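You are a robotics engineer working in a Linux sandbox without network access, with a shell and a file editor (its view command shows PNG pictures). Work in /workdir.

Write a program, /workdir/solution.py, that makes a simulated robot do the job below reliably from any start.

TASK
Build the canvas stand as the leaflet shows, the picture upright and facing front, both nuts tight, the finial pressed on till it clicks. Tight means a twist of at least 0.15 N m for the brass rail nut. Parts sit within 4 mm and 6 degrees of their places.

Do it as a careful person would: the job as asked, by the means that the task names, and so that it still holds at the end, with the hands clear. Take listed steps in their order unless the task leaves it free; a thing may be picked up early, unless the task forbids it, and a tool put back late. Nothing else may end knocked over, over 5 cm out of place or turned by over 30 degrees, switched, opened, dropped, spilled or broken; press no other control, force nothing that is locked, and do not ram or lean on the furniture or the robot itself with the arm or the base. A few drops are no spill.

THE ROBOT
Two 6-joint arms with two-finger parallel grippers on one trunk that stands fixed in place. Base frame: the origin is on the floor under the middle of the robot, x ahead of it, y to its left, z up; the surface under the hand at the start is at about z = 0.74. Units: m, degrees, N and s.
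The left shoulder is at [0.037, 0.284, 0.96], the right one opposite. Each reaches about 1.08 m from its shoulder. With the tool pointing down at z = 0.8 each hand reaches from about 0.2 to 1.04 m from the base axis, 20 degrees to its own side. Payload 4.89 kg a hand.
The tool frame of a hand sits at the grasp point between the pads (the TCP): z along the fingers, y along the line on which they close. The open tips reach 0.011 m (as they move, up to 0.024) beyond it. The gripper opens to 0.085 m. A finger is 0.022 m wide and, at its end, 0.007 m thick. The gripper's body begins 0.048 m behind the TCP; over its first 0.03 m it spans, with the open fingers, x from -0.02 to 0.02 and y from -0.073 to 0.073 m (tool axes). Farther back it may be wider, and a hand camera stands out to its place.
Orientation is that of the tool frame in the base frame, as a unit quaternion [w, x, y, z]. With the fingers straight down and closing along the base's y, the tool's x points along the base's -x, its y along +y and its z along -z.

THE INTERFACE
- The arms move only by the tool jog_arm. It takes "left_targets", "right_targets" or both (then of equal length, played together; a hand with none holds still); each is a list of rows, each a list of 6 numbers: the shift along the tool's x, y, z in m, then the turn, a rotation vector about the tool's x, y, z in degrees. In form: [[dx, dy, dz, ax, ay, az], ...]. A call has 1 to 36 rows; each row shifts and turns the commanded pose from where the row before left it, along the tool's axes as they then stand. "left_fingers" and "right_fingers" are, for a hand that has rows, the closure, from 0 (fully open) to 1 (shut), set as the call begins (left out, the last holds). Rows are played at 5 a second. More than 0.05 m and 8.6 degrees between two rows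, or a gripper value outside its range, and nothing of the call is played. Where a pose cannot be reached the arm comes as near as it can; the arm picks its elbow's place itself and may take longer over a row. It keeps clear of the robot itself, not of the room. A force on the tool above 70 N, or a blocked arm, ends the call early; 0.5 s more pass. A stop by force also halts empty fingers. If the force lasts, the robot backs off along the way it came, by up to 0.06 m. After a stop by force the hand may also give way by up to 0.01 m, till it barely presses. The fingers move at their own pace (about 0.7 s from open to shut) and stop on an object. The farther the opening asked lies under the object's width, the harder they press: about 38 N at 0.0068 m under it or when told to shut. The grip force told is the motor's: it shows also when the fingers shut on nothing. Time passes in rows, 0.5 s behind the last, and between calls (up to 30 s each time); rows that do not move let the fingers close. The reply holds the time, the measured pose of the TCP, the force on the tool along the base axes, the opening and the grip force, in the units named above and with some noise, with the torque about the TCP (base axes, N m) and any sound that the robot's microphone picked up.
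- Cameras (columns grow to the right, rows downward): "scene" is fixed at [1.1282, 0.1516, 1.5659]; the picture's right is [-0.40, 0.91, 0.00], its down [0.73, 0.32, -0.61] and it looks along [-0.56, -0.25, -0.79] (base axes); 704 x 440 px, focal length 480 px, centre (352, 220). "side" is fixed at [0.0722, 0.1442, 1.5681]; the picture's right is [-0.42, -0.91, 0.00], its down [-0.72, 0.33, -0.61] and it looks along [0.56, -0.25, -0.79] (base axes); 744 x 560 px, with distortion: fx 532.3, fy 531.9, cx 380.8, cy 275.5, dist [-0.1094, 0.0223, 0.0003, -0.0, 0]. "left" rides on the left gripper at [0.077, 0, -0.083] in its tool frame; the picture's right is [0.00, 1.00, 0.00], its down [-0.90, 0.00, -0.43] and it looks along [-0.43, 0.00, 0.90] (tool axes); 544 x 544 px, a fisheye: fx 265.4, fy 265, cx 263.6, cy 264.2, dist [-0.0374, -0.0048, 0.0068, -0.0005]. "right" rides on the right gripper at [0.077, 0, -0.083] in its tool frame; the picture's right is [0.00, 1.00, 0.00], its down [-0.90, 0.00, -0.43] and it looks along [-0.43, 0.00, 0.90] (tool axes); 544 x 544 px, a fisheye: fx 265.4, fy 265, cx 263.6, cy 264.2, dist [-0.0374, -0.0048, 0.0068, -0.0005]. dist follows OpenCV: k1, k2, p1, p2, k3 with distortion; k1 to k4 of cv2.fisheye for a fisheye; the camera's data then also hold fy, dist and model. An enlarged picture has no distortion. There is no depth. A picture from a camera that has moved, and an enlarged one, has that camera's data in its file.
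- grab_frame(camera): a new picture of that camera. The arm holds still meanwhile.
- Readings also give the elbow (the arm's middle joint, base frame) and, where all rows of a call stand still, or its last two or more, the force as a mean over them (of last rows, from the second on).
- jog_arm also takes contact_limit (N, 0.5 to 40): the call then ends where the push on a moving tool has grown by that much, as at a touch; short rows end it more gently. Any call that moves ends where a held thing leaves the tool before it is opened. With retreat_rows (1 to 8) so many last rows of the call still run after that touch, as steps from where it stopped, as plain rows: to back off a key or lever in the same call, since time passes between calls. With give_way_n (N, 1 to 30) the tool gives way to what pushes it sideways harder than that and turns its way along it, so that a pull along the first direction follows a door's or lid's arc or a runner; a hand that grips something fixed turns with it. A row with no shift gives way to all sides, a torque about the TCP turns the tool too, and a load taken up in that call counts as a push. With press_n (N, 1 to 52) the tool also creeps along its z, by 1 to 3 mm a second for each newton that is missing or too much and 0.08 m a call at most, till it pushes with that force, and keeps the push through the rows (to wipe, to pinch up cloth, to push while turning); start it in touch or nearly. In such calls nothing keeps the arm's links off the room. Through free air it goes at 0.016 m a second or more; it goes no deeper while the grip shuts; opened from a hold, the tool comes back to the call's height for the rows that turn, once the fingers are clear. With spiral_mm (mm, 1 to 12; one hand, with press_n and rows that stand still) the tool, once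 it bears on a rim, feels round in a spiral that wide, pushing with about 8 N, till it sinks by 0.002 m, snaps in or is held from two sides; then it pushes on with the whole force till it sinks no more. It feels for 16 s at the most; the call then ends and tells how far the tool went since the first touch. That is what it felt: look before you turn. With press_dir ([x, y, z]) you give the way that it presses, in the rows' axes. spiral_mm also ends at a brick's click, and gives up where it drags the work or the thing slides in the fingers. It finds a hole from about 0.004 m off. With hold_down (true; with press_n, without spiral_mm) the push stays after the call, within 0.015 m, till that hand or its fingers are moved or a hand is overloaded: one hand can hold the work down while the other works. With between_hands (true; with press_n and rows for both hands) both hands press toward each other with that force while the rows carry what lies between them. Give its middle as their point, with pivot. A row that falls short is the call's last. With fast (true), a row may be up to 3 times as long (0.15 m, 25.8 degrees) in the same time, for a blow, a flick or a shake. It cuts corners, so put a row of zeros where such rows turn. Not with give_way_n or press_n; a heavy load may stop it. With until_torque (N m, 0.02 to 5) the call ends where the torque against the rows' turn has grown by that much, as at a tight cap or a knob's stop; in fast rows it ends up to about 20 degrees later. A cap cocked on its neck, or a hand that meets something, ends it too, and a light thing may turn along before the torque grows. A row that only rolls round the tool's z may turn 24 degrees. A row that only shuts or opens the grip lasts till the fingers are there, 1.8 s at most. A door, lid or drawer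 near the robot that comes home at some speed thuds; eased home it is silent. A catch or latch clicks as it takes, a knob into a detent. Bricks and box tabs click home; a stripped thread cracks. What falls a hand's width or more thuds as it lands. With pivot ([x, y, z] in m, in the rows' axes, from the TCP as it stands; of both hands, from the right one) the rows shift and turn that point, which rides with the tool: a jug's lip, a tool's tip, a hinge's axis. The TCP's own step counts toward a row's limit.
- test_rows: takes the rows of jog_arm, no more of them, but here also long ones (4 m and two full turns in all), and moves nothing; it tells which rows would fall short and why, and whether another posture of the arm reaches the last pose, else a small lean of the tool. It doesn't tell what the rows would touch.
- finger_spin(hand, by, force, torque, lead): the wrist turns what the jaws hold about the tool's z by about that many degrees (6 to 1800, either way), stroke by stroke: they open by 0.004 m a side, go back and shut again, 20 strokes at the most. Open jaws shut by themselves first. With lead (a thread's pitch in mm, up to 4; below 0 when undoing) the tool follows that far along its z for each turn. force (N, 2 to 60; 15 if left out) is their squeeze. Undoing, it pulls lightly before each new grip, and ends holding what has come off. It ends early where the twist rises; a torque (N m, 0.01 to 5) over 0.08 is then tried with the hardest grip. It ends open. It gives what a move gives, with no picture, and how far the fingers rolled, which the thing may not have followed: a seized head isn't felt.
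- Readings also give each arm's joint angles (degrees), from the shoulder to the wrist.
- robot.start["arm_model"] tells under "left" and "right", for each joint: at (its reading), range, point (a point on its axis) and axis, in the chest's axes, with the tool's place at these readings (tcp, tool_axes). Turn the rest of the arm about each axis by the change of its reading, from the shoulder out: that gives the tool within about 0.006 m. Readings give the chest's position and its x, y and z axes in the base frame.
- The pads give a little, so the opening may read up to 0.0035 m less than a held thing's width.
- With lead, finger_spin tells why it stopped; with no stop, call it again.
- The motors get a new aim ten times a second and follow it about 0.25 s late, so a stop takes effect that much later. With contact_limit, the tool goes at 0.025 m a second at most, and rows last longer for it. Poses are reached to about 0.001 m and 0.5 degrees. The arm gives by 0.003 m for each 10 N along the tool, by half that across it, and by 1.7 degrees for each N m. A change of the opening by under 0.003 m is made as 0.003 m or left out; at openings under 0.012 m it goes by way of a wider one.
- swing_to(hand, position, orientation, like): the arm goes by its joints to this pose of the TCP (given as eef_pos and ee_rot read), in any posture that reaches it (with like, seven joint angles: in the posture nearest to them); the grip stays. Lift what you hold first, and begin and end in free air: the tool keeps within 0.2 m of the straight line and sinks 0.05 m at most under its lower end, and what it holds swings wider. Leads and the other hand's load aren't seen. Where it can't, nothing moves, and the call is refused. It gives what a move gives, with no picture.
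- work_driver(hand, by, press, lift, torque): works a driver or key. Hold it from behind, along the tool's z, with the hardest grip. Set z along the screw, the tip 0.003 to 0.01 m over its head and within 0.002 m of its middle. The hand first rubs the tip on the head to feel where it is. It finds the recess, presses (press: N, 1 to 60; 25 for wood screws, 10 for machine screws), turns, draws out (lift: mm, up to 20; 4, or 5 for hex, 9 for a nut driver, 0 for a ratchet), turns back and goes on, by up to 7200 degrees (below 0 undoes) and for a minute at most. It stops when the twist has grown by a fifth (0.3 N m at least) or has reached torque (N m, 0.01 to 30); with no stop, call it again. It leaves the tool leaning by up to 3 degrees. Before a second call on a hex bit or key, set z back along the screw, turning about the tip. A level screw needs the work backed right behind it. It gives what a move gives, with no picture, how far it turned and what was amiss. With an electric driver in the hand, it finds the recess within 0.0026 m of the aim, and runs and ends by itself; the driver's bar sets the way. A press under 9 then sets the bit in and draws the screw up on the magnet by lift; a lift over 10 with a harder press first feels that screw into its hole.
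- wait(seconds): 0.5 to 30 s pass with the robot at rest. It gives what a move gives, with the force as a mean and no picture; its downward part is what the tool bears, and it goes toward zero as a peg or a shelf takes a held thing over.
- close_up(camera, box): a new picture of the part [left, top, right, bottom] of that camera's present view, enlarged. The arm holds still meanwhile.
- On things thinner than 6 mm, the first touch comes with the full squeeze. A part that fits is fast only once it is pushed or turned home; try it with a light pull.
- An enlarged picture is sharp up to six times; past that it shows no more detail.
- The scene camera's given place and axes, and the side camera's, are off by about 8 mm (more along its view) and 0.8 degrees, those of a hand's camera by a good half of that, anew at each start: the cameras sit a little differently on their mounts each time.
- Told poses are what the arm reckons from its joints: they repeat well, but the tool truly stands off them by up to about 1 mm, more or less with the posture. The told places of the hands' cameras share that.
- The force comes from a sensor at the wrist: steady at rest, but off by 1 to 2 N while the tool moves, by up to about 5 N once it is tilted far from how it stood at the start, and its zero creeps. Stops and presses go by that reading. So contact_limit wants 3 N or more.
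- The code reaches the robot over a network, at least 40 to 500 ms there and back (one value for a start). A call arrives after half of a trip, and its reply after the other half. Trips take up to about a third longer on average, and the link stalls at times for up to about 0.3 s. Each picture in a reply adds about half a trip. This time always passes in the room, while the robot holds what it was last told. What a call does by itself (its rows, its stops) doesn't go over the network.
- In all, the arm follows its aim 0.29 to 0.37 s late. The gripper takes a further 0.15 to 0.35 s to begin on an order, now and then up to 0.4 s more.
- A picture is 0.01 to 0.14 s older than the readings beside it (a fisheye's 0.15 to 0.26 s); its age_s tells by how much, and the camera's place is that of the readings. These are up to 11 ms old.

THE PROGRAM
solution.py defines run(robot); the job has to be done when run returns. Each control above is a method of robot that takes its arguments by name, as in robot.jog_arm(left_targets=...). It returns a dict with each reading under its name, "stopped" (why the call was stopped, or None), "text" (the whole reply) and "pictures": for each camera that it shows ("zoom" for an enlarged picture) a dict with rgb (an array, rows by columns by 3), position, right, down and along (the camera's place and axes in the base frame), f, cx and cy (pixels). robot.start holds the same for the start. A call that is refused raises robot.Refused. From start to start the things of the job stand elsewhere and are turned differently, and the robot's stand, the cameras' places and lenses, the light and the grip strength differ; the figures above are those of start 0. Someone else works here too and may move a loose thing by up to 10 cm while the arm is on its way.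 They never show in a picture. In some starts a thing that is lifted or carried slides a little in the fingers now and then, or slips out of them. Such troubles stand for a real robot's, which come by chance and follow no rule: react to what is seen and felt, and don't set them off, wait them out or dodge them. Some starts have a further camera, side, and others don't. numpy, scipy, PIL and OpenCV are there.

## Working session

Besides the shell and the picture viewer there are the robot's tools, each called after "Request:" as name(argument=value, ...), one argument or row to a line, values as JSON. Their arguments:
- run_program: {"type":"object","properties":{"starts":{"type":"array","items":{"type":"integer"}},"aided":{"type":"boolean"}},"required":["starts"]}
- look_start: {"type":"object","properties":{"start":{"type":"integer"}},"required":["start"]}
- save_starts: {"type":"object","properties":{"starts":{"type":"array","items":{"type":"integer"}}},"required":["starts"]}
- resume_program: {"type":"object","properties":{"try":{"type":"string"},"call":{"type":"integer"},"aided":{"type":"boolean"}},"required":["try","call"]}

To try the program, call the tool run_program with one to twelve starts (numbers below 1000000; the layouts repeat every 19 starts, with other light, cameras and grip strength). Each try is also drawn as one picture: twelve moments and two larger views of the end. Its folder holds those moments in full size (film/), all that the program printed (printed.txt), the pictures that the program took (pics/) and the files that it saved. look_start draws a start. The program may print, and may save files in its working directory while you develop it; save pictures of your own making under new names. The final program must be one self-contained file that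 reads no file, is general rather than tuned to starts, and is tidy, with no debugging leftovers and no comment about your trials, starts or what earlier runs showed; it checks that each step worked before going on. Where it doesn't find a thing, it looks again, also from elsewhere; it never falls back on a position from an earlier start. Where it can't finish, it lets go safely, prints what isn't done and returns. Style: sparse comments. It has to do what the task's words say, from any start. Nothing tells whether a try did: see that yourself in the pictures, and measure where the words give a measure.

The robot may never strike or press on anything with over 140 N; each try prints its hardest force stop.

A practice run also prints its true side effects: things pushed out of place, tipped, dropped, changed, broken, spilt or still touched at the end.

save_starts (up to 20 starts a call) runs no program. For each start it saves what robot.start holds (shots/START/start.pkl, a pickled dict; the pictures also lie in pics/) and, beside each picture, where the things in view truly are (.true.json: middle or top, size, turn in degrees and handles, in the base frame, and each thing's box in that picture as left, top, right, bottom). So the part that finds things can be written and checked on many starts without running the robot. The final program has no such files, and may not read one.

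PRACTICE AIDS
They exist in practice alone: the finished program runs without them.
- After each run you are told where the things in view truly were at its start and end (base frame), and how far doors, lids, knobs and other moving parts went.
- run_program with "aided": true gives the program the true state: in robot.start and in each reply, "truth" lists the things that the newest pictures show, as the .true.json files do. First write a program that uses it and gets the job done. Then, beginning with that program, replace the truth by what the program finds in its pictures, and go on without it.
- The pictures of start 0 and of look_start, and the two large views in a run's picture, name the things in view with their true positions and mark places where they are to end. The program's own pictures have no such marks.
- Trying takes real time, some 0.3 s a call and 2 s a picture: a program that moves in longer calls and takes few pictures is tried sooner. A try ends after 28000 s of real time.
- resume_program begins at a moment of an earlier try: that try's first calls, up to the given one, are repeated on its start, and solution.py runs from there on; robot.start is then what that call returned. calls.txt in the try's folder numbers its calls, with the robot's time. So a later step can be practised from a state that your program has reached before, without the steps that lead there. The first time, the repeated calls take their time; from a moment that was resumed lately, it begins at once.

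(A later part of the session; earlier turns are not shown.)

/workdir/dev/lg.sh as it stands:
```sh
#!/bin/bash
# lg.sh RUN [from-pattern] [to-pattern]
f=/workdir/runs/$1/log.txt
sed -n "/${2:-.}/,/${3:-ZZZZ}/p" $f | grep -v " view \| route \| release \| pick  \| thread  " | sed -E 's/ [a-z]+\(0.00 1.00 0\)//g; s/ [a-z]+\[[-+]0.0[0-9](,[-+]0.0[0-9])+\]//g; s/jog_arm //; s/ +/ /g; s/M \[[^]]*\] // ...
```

```bash
cd /workdir; grep -A9 Traceback runs/020_start60/log.txt | tail -4; grep -n "TypeError" -B6 runs/020_start60/log.txt | head -8; grep "locate\|find_mat\|MARK" runs/020_start31/log.txt | head -42 | sed -E 's/ +/ /g' | cut -c1-130; W=190 dev/lg.sh 020_start20 "MARK 0" "Trying" | grep -v "travel\|sight" | tail -22
```

```text
    ~~~~~~~~~^^
  File "solution.py", line 1784, in build
    self.step(seat)
    ~~~~~~~~~^^^^^^
188-  File "solution.py", line 1534, in measure
189-    return self.observe(views, self.in_hand(arm), play=radius / 25)
190-           ~~~~~~~~~~~~^^^^^^^^^^^^^^^^^^^^^^^^^^^^^^^^^^^^^^^^^^^^
191-  File "solution.py", line 1497, in observe
192-    knobs = [knob] * found + [lying(self.foot, play, 1, 0.2)] + [s.knob(s.part) for s in self.seats if s.part] + slack
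193-            ~~~~~~~^~~~~~~
194:TypeError: can't multiply sequence by non-int of type 'numpy.bool'
 5.8 c4 locate foot [0] (0.73 0.63 343) [555.3 -84.7 767.2] [-1.0, -0.05, -0.0] [0. 0. 1.] 5.2s
 13.5 c6 locate leaflet [1] (0.65 0.53 137) [ 552.2 -294.8 863. ] [-1.0, -0.01, -0.0] [0. 0. 1.] 2.0s
 76.0 c28 find_mat [540. -38. -0.6] [335.5 159. 1. ] 0.0s
 76.0 c28 locate canvas [1] (0.52 0.13 75) [699.6 -52.3 837. ] [0.05, -1.0, -0.0] [ 0. -0. 1.] 2.7s
 103.7 c37 locate ledge [12, 13, 14, 15] (0.93 0.91 424) [354.7 -74.5 750.5] [-0.02, -1.0, -0.0] [ 0. -0. 1.] 4.8s
 103.7 c37 locate mast [12, 13, 14, 15] (0.91 0.87 163) [800.5 -51.3 745. ] [1.0, 0.05, 0.0] [-0. 1. 0.] 5.5s
 103.7 c37 locate rail [12, 13, 14, 15] (0.80 0.60 103) [ 867. -215. 746.1] [0.0, 1.0, -0.0] [-0. 0. 1.] 3.9s
 103.7 c37 locate upright [12, 13, 14, 15] (0.89 0.89 110) [747. -53.6 745.9] [1.0, -0.01, 0.0] [-0. 1. 0.] 4.1s
 103.7 c37 locate upright [12, 13, 14, 15] (0.39 0.24 54) [192.9 29.2 745.9] [1.0, -0.0, -0.0] [-0. 1. 0.] 3.9s
 103.7 c37 locate clamp [12, 13, 14, 15] (0.89 0.71 240) [253.8 2.7 751.1] [-0.99, -0.16, 0.0] [0. 0. 1.] 2.2s
 103.7 c37 locate pot [12, 13, 14, 15] (0.94 0.96 184) [258.1 90.9 763.8] [1.0, 0.0, -0.0] [-0. -0. 1.] 1.0s
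 103.7 c37 locate nut [12, 13, 14, 15] (0.91 0.93 154) [470.5 75.5 746.4] [1.0, -0.0, -0.0] [-0. -0. 1.] 0.6s
 103.7 c37 locate nut [12, 13, 14, 15] (0.90 0.92 200) [566.9 64.6 746.6] [1.0, 0.0, -0.0] [-0. -0. 1.] 0.6s
 103.7 c37 locate finial [12, 13, 14, 15] (0.82 0.84 60) [410.5 82.9 750.1] [1.0, 0.0, -0.0] [-0. -0. 1.] 0.7s
 103.7 c37 locate peg [12, 13, 14, 15] (0.80 0.83 126) [654.6 41.8 757.5] [1.0, 0.0, 0.0] [-0. -0. 1.] 0.7s
 103.7 c37 locate peg [12, 13, 14, 15] (0.75 0.76 124) [517.6 86.3 757.5] [1.0, 0.0, -0.0] [-0. -0. 1.] 0.7s
 153.4 c45 locate upright [16, 17, 18, 19] (0.43 0.10 62) [ 178.2 -229.1 745.9] [-1.0, 0.02, -0.0] [ 0. 1. -0.] 7.7s
 188.1 c54 locate upright [20, 21, 22, 23] (0.46 0.12 102) [332.9 126.7 745.7] [-0.0, -1.0, 0.0] [0. 1. 0.] 8.0s
 216.3 c62 locate upright [24, 25, 26, 27] (0.41 0.15 58) [185.5 -17.4 747.9] [0.0, -0.0, 1.0] [1. 0. 0.] 5.2s
 216.3 c62 == MARK 0 call 62
 241.5 c70 locate upright [28, 29, 30, 31] (0.36 0.15 50) [ 177.8 -157. 745.9] [-1.0, 0.0, -0.0] [ 0. 1. -0.] 5.7s
 268.6 c78 locate upright [32, 33, 34, 35] (0.33 0.14 47) [177.1 -61.6 747.9] [-0.0, 0.0, 1.0] [ 1. -0. -0.] 6.0s
 304.0 c87 locate upright [36, 37, 38, 39] (0.51 0.14 53) [173. -26.4 745.8] [-1.0, -0.0, -0.0] [ 0. 1. -0.] 8.9s
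 332.7 c95 locate upright [40, 41, 42, 43] (0.56 0.11 61) [ 206.2 -225.7 747.9] [0.0, -0.0, 1.0] [ 1. 0. -0.] 6.4s
 365.9 c105 locate upright [45, 46, 47, 48] (0.40 0.08 53) [ 193.9 -144.1 745.9] [1.0, 0.0, 0.0] [-0. 1. 0.] 7.4s
 399.5 c114 locate upright [49, 50, 51, 52] (0.44 0.13 64) [ 178. -229. 745.9] [-1.0, 0.0, -0.0] [ 0. 1. -0.] 7.6s
 435.3 c123 locate upright [53, 54, 55, 56] (0.54 0.28 56) [173.1 79.6 745.8] [1.0, 0.0, 0.0] [-0. 1. 0.] 8.5s
 463.8 c131 locate upright [57, 58, 59, 60] (0.39 0.16 53) [185.8 8. 747.9] [0.0, 0.0, 1.0] [ 1. -0. -0.] 6.9s
 499.1 c141 locate upright [62, 63, 64, 65] (0.36 0.05 81) [747.7 125.5 745.8] [0.0, 1.0, -0.0] [-0. 1. -0.] 8.0s
 534.0 c150 locate upright [66, 67, 68, 69] (0.46 0.12 66) [ 178.2 -229.8 745.9] [-1.0, 0.0, -0.0] [ 0. 1. -0.] 8.4s
 570.5 c159 locate upright [70, 71, 72, 73] (0.52 0.27 54) [172.9 80.1 745.8] [1.0, 0.0, -0.0] [-0. 1. 0.] 8.7s
 599.0 c167 locate upright [74, 75, 76, 77] (0.41 0.17 55) [185.7 8. 747.9] [0.0, 0.0, 1.0] [ 1. -0. -0.] 6.0s
 632.5 c177 locate upright [79, 80, 81, 82] (0.36 0.04 80) [747.8 125.5 745.8] [0.0, 1.0, -0.0] [-0. 1. -0.] 7.7s
 666.7 c186 locate upright [83, 84, 85, 86] (0.42 0.13 60) [ 178.2 -228.2 745.9] [-1.0, 0.0, -0.0] [ 0. 1. -0.] 7.6s
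 702.0 c195 locate upright [87, 88, 89, 90] (0.44 0.02 45) [172.5 60.3 745.8] [-1.0, 0.01, -0.0] [ 0. 1. -0.] 7.9s
 729.5 c203 locate upright [91, 92, 93, 94] (0.37 0.04 52) [185.6 -17. 747.9] [0.0, 0.0, 1.0] [ 1. -0. -0.] 6.1s
 763.3 c213 locate upright [96, 97, 98, 99] (0.37 0.05 82) [747.7 125.6 745.8] [-0.0, 1.0, -0.0] [-0. 1. -0.] 7.3s
 797.2 c222 locate upright [100, 101, 102, 103] (0.41 0.15 59) [ 178. -227.1 745.9] [-1.0, 0.0, -0.0] [ 0. 1. -0.] 8.3s
 833.8 c231 locate upright [104, 105, 106, 107] (0.50 0.09 51) [172.8 77. 745.8] [1.0, 0.0, -0.0] [-0. 1. 0.] 9.4s
 864.0 c239 locate upright [108, 109, 110, 111] (0.27 0.04 36) [ 180.7 -115.1 747.9] [0.0, -0.0, 1.0] [ 1. -0. -0.] 5.7s
 896.9 c249 locate upright [113, 114, 115, 116] (0.39 0.08 54) [ 193.8 -118.8 745.9] [-1.0, -0.0, -0.0] [ 0. 1. -0.] 6.5s
 929.2 c258 locate upright [117, 118, 119, 120] (0.44 0.10 64) [ 178. -229.4 745.9] [-1.0, 0.0, -0.0] [ 0. 1. -0.] 7.4s
 147.4 c45 grasp
 149.3 c46 r 5 d [ 14.4 -0.2 -53.1] -> [ 800.9 -140.6 824.2] F [-1. -0.2 0.3] w 18.2/27 
 156.4 c47 r 30 d [ 7.7 31.8 3.8] -> [ 801.5 -114.3 823.3] F [ 0.3 0.3 -1.3] w 18.2/28 
 156.4 c48 refit 14 views [18] upright(0.79 0.05 30) by [ 0.7 0. -0.4 -0. 0.2 0.1]
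 159.7 c49 r 9 d [-11.3 -0.6 43.5] {'lim': 5} -> [ 804.1 -113.5 777.9] F [-0.1 0.2 -0.9] w 18.2/28 
 163.2 c50 r 17 d [-3.4 0.9 15.7] {'lim': 3.5} -> [ 802. -113.8 768.2] F [-0.4 -0.1 0.3] w 18.2/28 row 14 TOUCH
 164.8 c51 r 1 d [0 0 0] {'right_fingers': 0.69} -> [ 802.1 -113.8 768.2] F [-0.2 0.5 -0.4] w 26.1/0 
 167.2 c52 r 7 d [ 0. 0. -70.] -> [805.1 -96.7 836.2] F [ 0.1 0.2 -1.1] w 26.1/0 
 167.2 c52 set_down
 167.2 c52 plan upright left cost 0.4 w 18 at [ 0. -21.6 112.7] z [-0.1 -0.5 -0.9] cam [-0.1 -0.9 0.5] skew 0 stop False
 169.1 c53 l 1 d [0 0 0] {'left_fingers': 0.69} -> [ 530.7 583.4 1248.1] F [-0.3 0.5 -0.1] w 26.4/0 
 174.1 c54 r 20 d [ 572. -332.5 -318.5] -> [ 528.7 -587.2 1242.7] F [-0.1 0. 0.2] w 26.1/0 
 179.7 c55 l 23 d [ 217.3 -434. 593.1] -> [811.1 -57.2 827.3] F [ 0.8 0.7 -0.3] w 26.4/0 
 179.7 c56 refit 15 views [19] upright(0.91 0.97 82) by [-0.6 0.3 0.7 0. -0. 0.2]
 182.9 c57 l 9 d [ 1.9 0.3 39.8] {'lim': 8} -> [807.7 -79.1 793.3] F [0.1 0.4 0.1] w 26.4/0 
 182.9 c58 refit 16 views [20] upright(0.33 0.03 21) by [0. 0. 0. 0. 0. 0.]
 182.9 c58 refit 17 views [20] upright(0.58 0.00 32) by [15.9 -2.6 -0.4 -0. 0. -1.4]
 186.6 c59 l 9 d [ -0.3 -16.4 28.1] {'lim': 5} -> [819. -94.2 773.2] F [ 0.4 -0.6 1.7] w 26.4/0 row 9 TOUCH
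 187.8 c60 l 1 d [0 0 0] {'left_fingers': 0.69} -> [818.2 -93.8 773.1] F [ 0.4 -1.5 2.4] w 26.4/1 
 189.9 c61 l 6 d [ -1. -2.9 -65.8] -> [827.4 -60.9 829.2] F [ 0.3 0. -0.5] w 26.4/0 
 189.9 c61 !! grasp Missing the fingers met something beside the upright
 189.9 c61 PRINT Trying again: the fingers met something beside the upright
```

```bash
cd /workdir; wc -l src/*.py dev/*.py; cat src/a_geometry.py src/b_parts.py
```

```text
   167 src/a_geometry.py
   273 src/b_parts.py
   234 src/c_arm.py
   261 src/d_vision.py
   252 src/e_cell.py
   181 src/f_plan.py
   428 src/g_job.py
    12 dev/build.py
    12 dev/grid.py
   152 dev/hooks.py
    85 dev/lib0.py
   150 dev/meas.py
    54 dev/off.py
    53 dev/plan_test.py
     5 dev/res.py
    15 dev/sheet.py
     2 dev/sub.py
    23 dev/t_self.py
    11 dev/t_steps.py
     6 dev/t_survey.py
     8 dev/truth.py
    25 dev/tune.py
  2409 total
"""Builds the canvas stand. Lengths are in mm, angles in degrees, poses are 4 x 4 matrices."""
import itertools
from collections import namedtuple
from functools import lru_cache

import cv2
import numpy as np
from scipy.linalg import eigh
from scipy.sparse.csgraph import shortest_path
from scipy.spatial.transform import Rotation

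inv, norm = np.linalg.inv, np.linalg.norm
X, Y, Z = np.eye(3)
SAME = np.eye(4)


class Trouble(Exception):
    """A step did not work."""


class Slipped(Trouble):
    """The part is not in the fingers."""


class Missing(Trouble):
    """A part is not where it was."""


# Geometry

def unit(v):
    return v / norm(v, axis=-1, keepdims=True)


def moved(T, v):
    T = np.array(T)
    T[..., :3, 3] += v
    return T


def shift(x, y, z):
    return moved(SAME, (x, y, z))


def twist(v):
    """The pose for a shift and a rotation vector; also for rows of them."""
    v = np.asarray(v, float)
    T = np.tile(SAME, v.shape[:-1] + (1, 1))
    T[..., :3, :3] = Rotation.from_rotvec(v[..., 3:], degrees=True).as_matrix()
    return moved(T, v[..., :3])


def turn(x, y, z):
    return twist((0, 0, 0, x, y, z))


def offset(A, B):
    """The shift and the rotation vector from A to B, in A's axes."""
    D = inv(A) @ B
    return np.r_[D[:3, 3], Rotation.from_matrix(D[:3, :3]).as_rotvec(degrees=True)]


def frame(origin, z, y):
    z = unit(np.asarray(z, float))
    x = unit(np.cross(y, z))
    return np.r_[np.c_[x, np.cross(z, x), z, origin], [[0, 0, 0, 1]]]


def carry(T, points):
    return np.asarray(points, float) @ T[:3, :3].T + T[:3, 3]


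def about(axis, angles):
    c, s = np.cos(np.radians(angles)), np.sin(np.radians(angles))
    i, j = (axis + 1) % 3, (axis + 2) % 3
    R = np.tile(np.eye(3), (len(c), 1, 1))
    R[:, i, i], R[:, i, j], R[:, j, i], R[:, j, j] = c, -s, s, c
    return R


def heading(azimuth, elevation=0):
    a, e = np.radians([azimuth, elevation])
    return np.array([np.cos(a) * np.cos(e), np.sin(a) * np.cos(e), np.sin(e)])


class Solid(namedtuple('Solid', 'T half round')):
    """A box, or a cylinder along its z."""

    def at(self, T):
        return Solid(T @ self.T, self.half, self.round)

    def corners(self):
        if self.round:
            return carry(self.T, [self.half * (heading(a) + s * Z) for a in range(0, 360, 45) for s in (-1, 1)])
        return carry(self.T, self.half * list(itertools.product((-1, 1), repeat=3)))

    def balls(self):
        r = self.half.min()
        axes = [np.linspace(r - h, h - r, 1 + int(np.ceil(2 * (h - r) / max(12, 1.3 * r)))) for h in self.half]
        inner = np.array(list(itertools.product(*axes)))
        if self.round:
            inner = inner[norm(inner[:, :2], axis=1) <= self.half[0] - r + 2]
        return np.r_[np.c_[carry(self.T, inner), np.full(len(inner), r)], np.pad(self.corners(), ((0, 0), (0, 1)))]

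    def distance(self, points):
        d = np.abs((points - self.T[:3, 3]) @ self.T[:3, :3])
        if self.round:
            d = np.stack([np.hypot(d[..., 0], d[..., 1]), d[..., 2]], -1) - self.half[1:]
        else:
            d = d - self.half
        return norm(np.maximum(d, 0), axis=-1) + np.minimum(d.max(-1), 0)

    def hides(self, eye, points, grow):
        o, d, half = (eye - self.T[:3, 3]) @ self.T[:3, :3], (points - eye) @ self.T[:3, :3] + 1e-9, self.half + grow
        ends = (-half - o) / d, (half - o) / d
        enter, leave = np.minimum(*ends).max(1), np.maximum(*ends).min(1)
        if self.round:
            a = (d[:, :2] ** 2).sum(1)
            mid = -(d[:, :2] @ o[:2]) / a
            span = np.sqrt(np.maximum(mid ** 2 - (o[:2] @ o[:2] - half[0] ** 2) / a, 0))
            enter, leave = np.maximum(enter, mid - span), np.minimum(leave, mid + span)
        return (enter < leave) & (enter < 1) & (leave > 0)


def box(xs, ys, zs, T=SAME):
    ends = np.array([xs, ys, zs], float)
    return Solid(T @ shift(*ends.mean(1)), np.abs(ends[:, 1] - ends[:, 0]) / 2, False)


def rod(a, b, r):
    a, b = np.array([a, b], float)
    return Solid(frame((a + b) / 2, b - a, [0.31, 0.87, 0.38]), np.array([r, r, norm(b - a) / 2]), True)


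def clearance(solids, points, radii, cap=30.0):
    """For each row of balls, the smallest gap to the solids."""
    gaps = np.full(points.shape[:2], cap)
    low, high = points - (radii + cap)[:, None], points + (radii + cap)[:, None]
    lowest, highest = low.min(1), high.max(1)
    for solid in solids:
        span = np.abs(solid.T[:3, :3]) @ solid.half
        a, b = solid.T[:3, 3] - span, solid.T[:3, 3] + span
        rows = np.flatnonzero(((lowest < b) & (highest > a)).all(1))
        if len(rows):
            i, j = np.nonzero(((low[rows] < b) & (high[rows] > a)).all(2))
            i = rows[i]
            gaps[i, j] = np.minimum(gaps[i, j], solid.distance(points[i, j]) - radii[j])
    return gaps.min(1)


class Body:
    """A pose relative to a parent."""

    def __init__(self, T, parent=None):
        self.T, self.parent = T, parent

    def chain(self, tools):
        parent = tools.get(self.parent, self.parent)
        links = parent.chain(tools) if parent else []
        return links + [(self, links[-1][1] @ self.T if links else self.T)]

    @property
    def pose(self):
        return self.chain({})[-1][1]

    def put(self, pose, parent):
        self.T, self.parent = inv(parent.pose) @ pose, parent
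# The parts: the edges that a camera sees, their solids, how they can lie and how they can be gripped

BEAM = shift(0, 32.1, 51.7) @ turn(-10, 0, 0)
SPAN, MORTISE, PLATE = 82.0, 30.0, 16.0
PEG_LEVEL, LEDGE_LEVEL, RAIL_LEVEL, CLAMP_LEVEL, MAST_LEVEL = 52.5, 60.0, 185.0, 256.0, 288.0
ALONG_X, ALONG_Y = frame((0, 0, 0), X, Z), frame((0, 0, 0), -Y, Z)
Grip = namedtuple('Grip', 'T width cost')


def fingertip(width):
    return np.sqrt(57.5 ** 2 - (min(width, 86) / 2 - 5.5) ** 2) - 33


def rectangle(w, d, x=0, y=0):
    return [(x - w / 2, y - d / 2), (x + w / 2, y - d / 2), (x + w / 2, y + d / 2), (x - w / 2, y + d / 2)]


def circle(r, x=0, y=0, sides=16):
    return [(x, y) + heading(a)[:2] * r / np.cos(np.pi / sides) for a in np.arange(sides) * 360 / sides]


class Shape:
    def __init__(self, name, spins=1, warm=True):
        """spins is how often the part repeats about its z, 0 for a round one."""
        self.name, self.spins, self.warm = name, spins, warm
        self.edges, self.solids, self.grips, self.rests = [], [], [], []

    def line(self, a, b, n1, n2, T=SAME, smooth=False, count=None):
        a, b = np.array([a, b], float)
        count = count or int(np.clip(norm(b - a) / 2, 1, 24))
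        axes = np.array([unit(b - a), n1, n2]) @ T[:3, :3].T
        for t in (np.arange(count) + 0.7) / (count + 0.4):
            self.edges.append(np.r_[carry(T, a + (b - a) * t), axes.ravel(), smooth])

    def rim(self, outline, z, up=1, T=SAME, hole=False):
        for a, b in zip(outline, outline[1:] + outline[:1]):
            side = up * Z if hole else unit(np.array([b[1] - a[1], a[0] - b[0], 0.0]))
            self.line([*a, z], [*b, z], up * Z, side, T)

    def hole(self, outline, z0, z1, T=SAME):
        self.rim(outline, z0, -1, T, True)
        self.rim(outline, z1, 1, T, True)

    def loft(self, sections, T=SAME):
        """A body through pairs of an outline and a height."""
        self.rim(*sections[0], -1, T)
        self.rim(*sections[-1], 1, T)
        rings = [np.c_[outline, np.full(len(outline), z)] for outline, z in sections]
        for lower, upper in zip(rings, rings[1:]):
            sides = unit(np.cross(np.roll(lower, -1, 0) - lower, upper - lower))
            for edge in zip(lower, upper, sides, np.roll(sides, 1, 0)):
                self.line(*edge, T)

    def prism(self, outline, z0, z1, T=SAME):
        self.loft([(outline, z0), (outline, z1)], T)

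    def lathe(self, profile):
        below = None
        for (r0, z0), (r1, z1) in zip(profile, profile[1:]):
            slope = np.degrees(np.arctan2(r0 - r1, z1 - z0))
            for a in range(0, 360, 15):
                start, count = heading(a) * r0 + z0 * Z, int(np.clip((z1 - z0) / 2, 1, 6))
                if r1:
                    self.line(start, heading(a) * r1 + z1 * Z, heading(a - 7.5, slope), heading(a + 7.5, slope), SAME, True, count)
                if below is not None:
                    self.line(start, heading(a + 15) * r0 + z0 * Z, heading(a + 7.5, below), heading(a + 7.5, slope), SAME, True, 1)
            below = slope

    def drum(self, r, z0, z1):
        self.lathe([(r, z0), (r, z1)])
        outline = circle(r, sides=16 if r < 10 else 24)
        self.rim(outline, z0, -1)
        self.rim(outline, z1, 1)
        self.solids.append(rod(z0 * Z, z1 * Z, r))

    def grip(self, point, across, down, width, tilts, cost=0.0):
        """The fingers come along down, tilted about across, and reach as far as point."""
        for tilt, side in itertools.product(tilts, (1, -1)):
            T = frame(point, down, across) @ turn(0, tilt, 0)
            corner = -11 * np.clip(tilt / 30, -1, 1)
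            rise = (11 - abs(corner)) * abs(np.sin(np.radians(tilt)))
            T = moved(T @ shift(-corner, 0, -fingertip(width)), -rise * np.asarray(down)) @ turn(0, 0, 90 - 90 * side)
            self.grips.append(Grip(T, width, cost(T) if callable(cost) else cost + abs(tilt) / 45))

    def finish(self, *ups, firm=1):
        """ups are the directions that may point up when the part lies loose; it is laid down in the first firm ways."""
        self.firm = firm
        self.edges = np.array(self.edges)
        inside = np.min([s.distance(self.edges[:, :3]) for s in self.solids], 0) < -1
        self.edges = np.random.default_rng(0).permutation(self.edges[~inside])
        self.balls = np.concatenate([s.balls() for s in self.solids])
        self.corners = np.concatenate([s.corners() for s in self.solids])
        self.middle = (self.corners.min(0) + self.corners.max(0)) / 2
        self.radius = norm(self.corners - self.middle, axis=1).max()
        for up in ups:
            T = inv(frame(self.middle, up, Y if abs(up[1]) < 0.5 else Z))
            self.rests.append(shift(0, 0, -carry(T, self.corners)[:, 2].min()) @ T)
        return self


def foot_shape():
    s = Shape('foot')
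    s.rim(rectangle(215.6, 179.4), 15.2)
    s.prism(rectangle(204, 33.5), -38, 0, BEAM)
    for x, w, d in ((-SPAN, 18.4, 14.4), (0, 22.5, 12.5), (SPAN, 18.4, 14.4)):
        s.rim(rectangle(w, d, x), 0, 1, BEAM, True)
    s.rim(circle(30.3, 0, -56.1, 32), 24)
    s.rim(circle(24.5, 0, -56.1, 32), 24, hole=True)
    s.solids = [box((-108, 108), (-90, 90), (0, PLATE)), box((-102, 102), (-16.75, 16.75), (-38, 0), BEAM),
                rod((0, -56.1, PLATE), (0, -56.1, 24), 30.3)]
    return s.finish(Z)


def bar_shape(name, w, d, taper, level, neck, pin, top, holds):
    s = Shape(name, 2)
    s.loft([(rectangle(2 * w - 4, 2 * d - 4), 0), (rectangle(2 * w, 2 * d), 2), (rectangle(2 * w, 2 * d), taper), (rectangle(*neck), level)])
    s.lathe([(pin, level + 1), (pin, top - 2)])
    s.rim(circle(pin - 1, sides=8), top)
    s.solids = [box((-w, w), (-d, d), (2, taper)), box((2 - w, w - 2), (2 - d, d - 2), (0, 4)),
                box(*np.outer(neck, (-0.5, 0.5)), (taper - 2, level)), rod(level * Z, top * Z, pin)]
    for (across, down, width, depth), side, (k, z) in itertools.product(
            ((X, Y, 2 * w, d), (Y, X, 2 * d, w)), (1, -1), enumerate(holds)):
        # The camera should look toward the end that goes in.
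        s.grip(z * Z + side * down * (depth - 2), across, side * down, width, (0, 15, -15, 30, -30, 45, -45),
               lambda T: 0.25 * k + 0.8 * (T[2, 0] > 0) + 1.5 * abs(T[2, 2] + 0.5))
    return s


def upright_shape():
    s = bar_shape('upright', 9, 7, 176, RAIL_LEVEL, (12, 8), 2.9, 210, (110, 135, 90, 160, 50))
    s.hole(circle(3.22, 0, PEG_LEVEL, 8), -7, 7, ALONG_Y)
    return s.finish(Y, X, firm=2)


def mast_shape():
    return bar_shape('mast', 11, 6, 280, MAST_LEVEL, (17, 7), 3, 298, (222, 240, 260, 150, 100, 55)).finish(Y, X, firm=2)


def peg_shape():
    s = Shape('peg', 0)
    s.drum(7.5, 0, 18)
    s.lathe([(3, 19), (3, 34.5)])
    s.rim(circle(1.8, sides=8), 37)
    s.solids.append(rod(18 * Z, 37 * Z, 3))
    for a in range(0, 360, 15):
        side, across = heading(a), heading(a + 90)
        for tilt in (55, 47):
            s.grip(1.3 * Z + side * (6.2 - 22 * np.cos(np.radians(tilt))), across, -Z, 15, [-tilt])
        for tilt, cost in ((0, 0), (15, 0), (30, 0.6), (45, 0.3), (55, 0.3)):
            corner = 11 * min(tilt / 30, 1)
            s.grip(6.2 * side + (15.2 - (11 + corner) * np.cos(np.radians(tilt))) * Z, across, side, 15, [-tilt], cost)
    return s.finish(Z, X, firm=2)


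def ledge_shape():
    s = Shape('ledge')
    s.prism([(-41, 0), (16, 0), (16, 16), (-34.5, 16), (-34.5, 23), (-41, 23)], -104, 104, ALONG_X)
    for x, w, d in ((-SPAN, 19.2, 15.2), (0, 23.2, 13.2), (SPAN, 19.2, 15.2)):
        s.hole(rectangle(w, d, x), 0, 16)
    s.solids = [box((-104, 104), (-41, 16), (0, 16)), box((-104, 104), (-41, -34.5), (14, 23))]
    for x in (0, 20, -20):
        s.grip((x, -37.75, 16.6), Y, -Z, 6.5, [0], 0.5 + abs(x) / 30)
        s.grip((x, -12.5, 3), Y, -Z, 57, (0, 20, -20), abs(x) / 30)
    return s.finish(Z)


def rail_shape():
    s = Shape('rail', 2)
    s.prism(rectangle(200, 28), 0, 14)
    for outline in (circle(3.6, -SPAN, 0, 8), rectangle(23, 13.1), circle(3.6, SPAN, 0, 8)):
        s.hole(outline, 0, 14)
    s.solids = [box((-100, 100), (-14, 14), (0, 14))]
    for x in (0, 25, -25, 50, -50, 75, -75):
        s.grip((x, 0, 2), Y, -Z, 28, (0, 15, -15, 30, -30, 45, -45), abs(x) / 40)
    return s.finish(Z)


def nut_shape():
    s = Shape('nut', 0)
    s.drum(13.25, 3.6, 15)
    s.lathe([(10, 0), (10, 3.6)])
    s.hole(circle(3.25, sides=12), 0, 15)
    s.solids.append(rod(0 * Z, 4 * Z, 10))
    for a in range(0, 180, 15):
        s.grip(4 * Z, heading(a), -Z, 26.3, [0])
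        s.grip(3 * Z, heading(a), -Z, 26.3, (20, -20, 40, -40))
    return s.finish(Z, X, -Z)


def canvas_shape():
    s = Shape('canvas')
    s.prism(rectangle(130, 16), 0, 180)
    s.solids = [box((-65, 65), (-8, 8), (0, 180))]
    for x in (36, -36, 46, -46):
        s.grip((x, 0, 157), Y, -Z, 16, (0, 20, -20, 40, -40), abs(x) / 40)
    s.finish(Z)
    s.rests[0] = shift(0, 0, 8) @ s.rests[0]
    return s


def block_shape():
    s = Shape('block')
    s.solids = [box((-40, 40), (-35, 35), (0, 8)), box((-40, 40), (9, 22), (8, 32)), box((-40, 40), (-22, -9), (8, 32))]
    s.rim(rectangle(80, 70), 8)
    return s.finish(Z)


def clamp_shape():
    s = Shape('clamp')
    s.prism([(-41, -7), (-35, -7), (-35, 0), (9, 0), (9, -7), (15, -7), (15, 18), (-41, 18)], -26, 26, ALONG_X)
    s.hole(rectangle(23.2, 13.2), 0, 18)
    s.solids = [box((-26, 26), (-41, 15), (0, 18)), box((-26, 26), (-41, -35), (-7, 2)), box((-26, 26), (9, 15), (-7, 2))]
    s.grip((0, -6, 3), X, -Z, 52, (0, 15, -15, 30, -30))
    s.grip((0, -13, 0), Y, -Z, 56, (0, 15, -15, 30, -30), 0.3)
    return s.finish(Z)


def pot_shape():
    s = Shape('pot', 0, False)
    s.drum(22.5, 0, 50)
    s.rim(circle(20.5, sides=24), 50, hole=True)
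    for a in range(0, 180, 15):
        s.grip(25 * Z, heading(a), -Z, 45, (0, 20, -20, 40, -40))
        s.grip(38 * Z, heading(a), -Z, 45, (0, 10, -10), 0.5)
    return s.finish(Z, X)


def finial_shape():
    s = Shape('finial', 0)
    s.lathe([(12.1, 0), (12.1, 16.5), (9.5, 21.5), (5, 23.5), (0, 24)])
    s.rim(circle(12.1, sides=24), 0, -1)
    s.solids = [rod(0 * Z, 16.5 * Z, 12.1), rod(12 * Z, 22.5 * Z, 7.2)]
    for a in range(0, 180, 15):
        s.grip(3 * Z, heading(a), -Z, 24.2, (0, 20, -20, 40, -40))
    return s.finish(Z, X)


def leaflet_shape():
    s = Shape('leaflet', 1, False)
    board = shift(0, -96.5, 0) @ turn(60.5, 0, 0)
    s.rim(rectangle(420, 306, 0, 153), 0, 1, board)
    for x in (-101, 0, 101):
        s.line((x, 10, 0), (x, 274, 0), Z, Z, board, count=16)
    for y in (98, 186, 274):
        s.line((-201, y, 0), (201, y, 0), Z, Z, board)
    s.solids = [box((-210, 210), (0, 306), (-40, 0), board), box((-210, 210), (30, 96.5), (0, 225))]
    s.finish(Z)
    s.rests[0] = SAME
    return s


SHAPES = {s.name: s for s in (foot_shape(), leaflet_shape(), canvas_shape(), block_shape(), ledge_shape(), mast_shape(),
                              rail_shape(), upright_shape(), clamp_shape(), pot_shape(), nut_shape(), finial_shape(),
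                              peg_shape())}


class Thing(Body):
    def __init__(self, shape, T, parent):
        super().__init__(T, parent)
        self.shape, self.seat = shape, None
        self.settle()

    def settle(self):
        """Notes how the part lies: its upward direction, and the height of its middle."""
        self.up, self.level = self.T[2, :3], carry(self.T, self.shape.middle)[2]

    def solids(self, pose=None):
        pose = self.pose if pose is None else pose
        return [s.at(pose) for s in self.shape.solids]

    @property
    def middle(self):
        return carry(self.pose, self.shape.middle)
```

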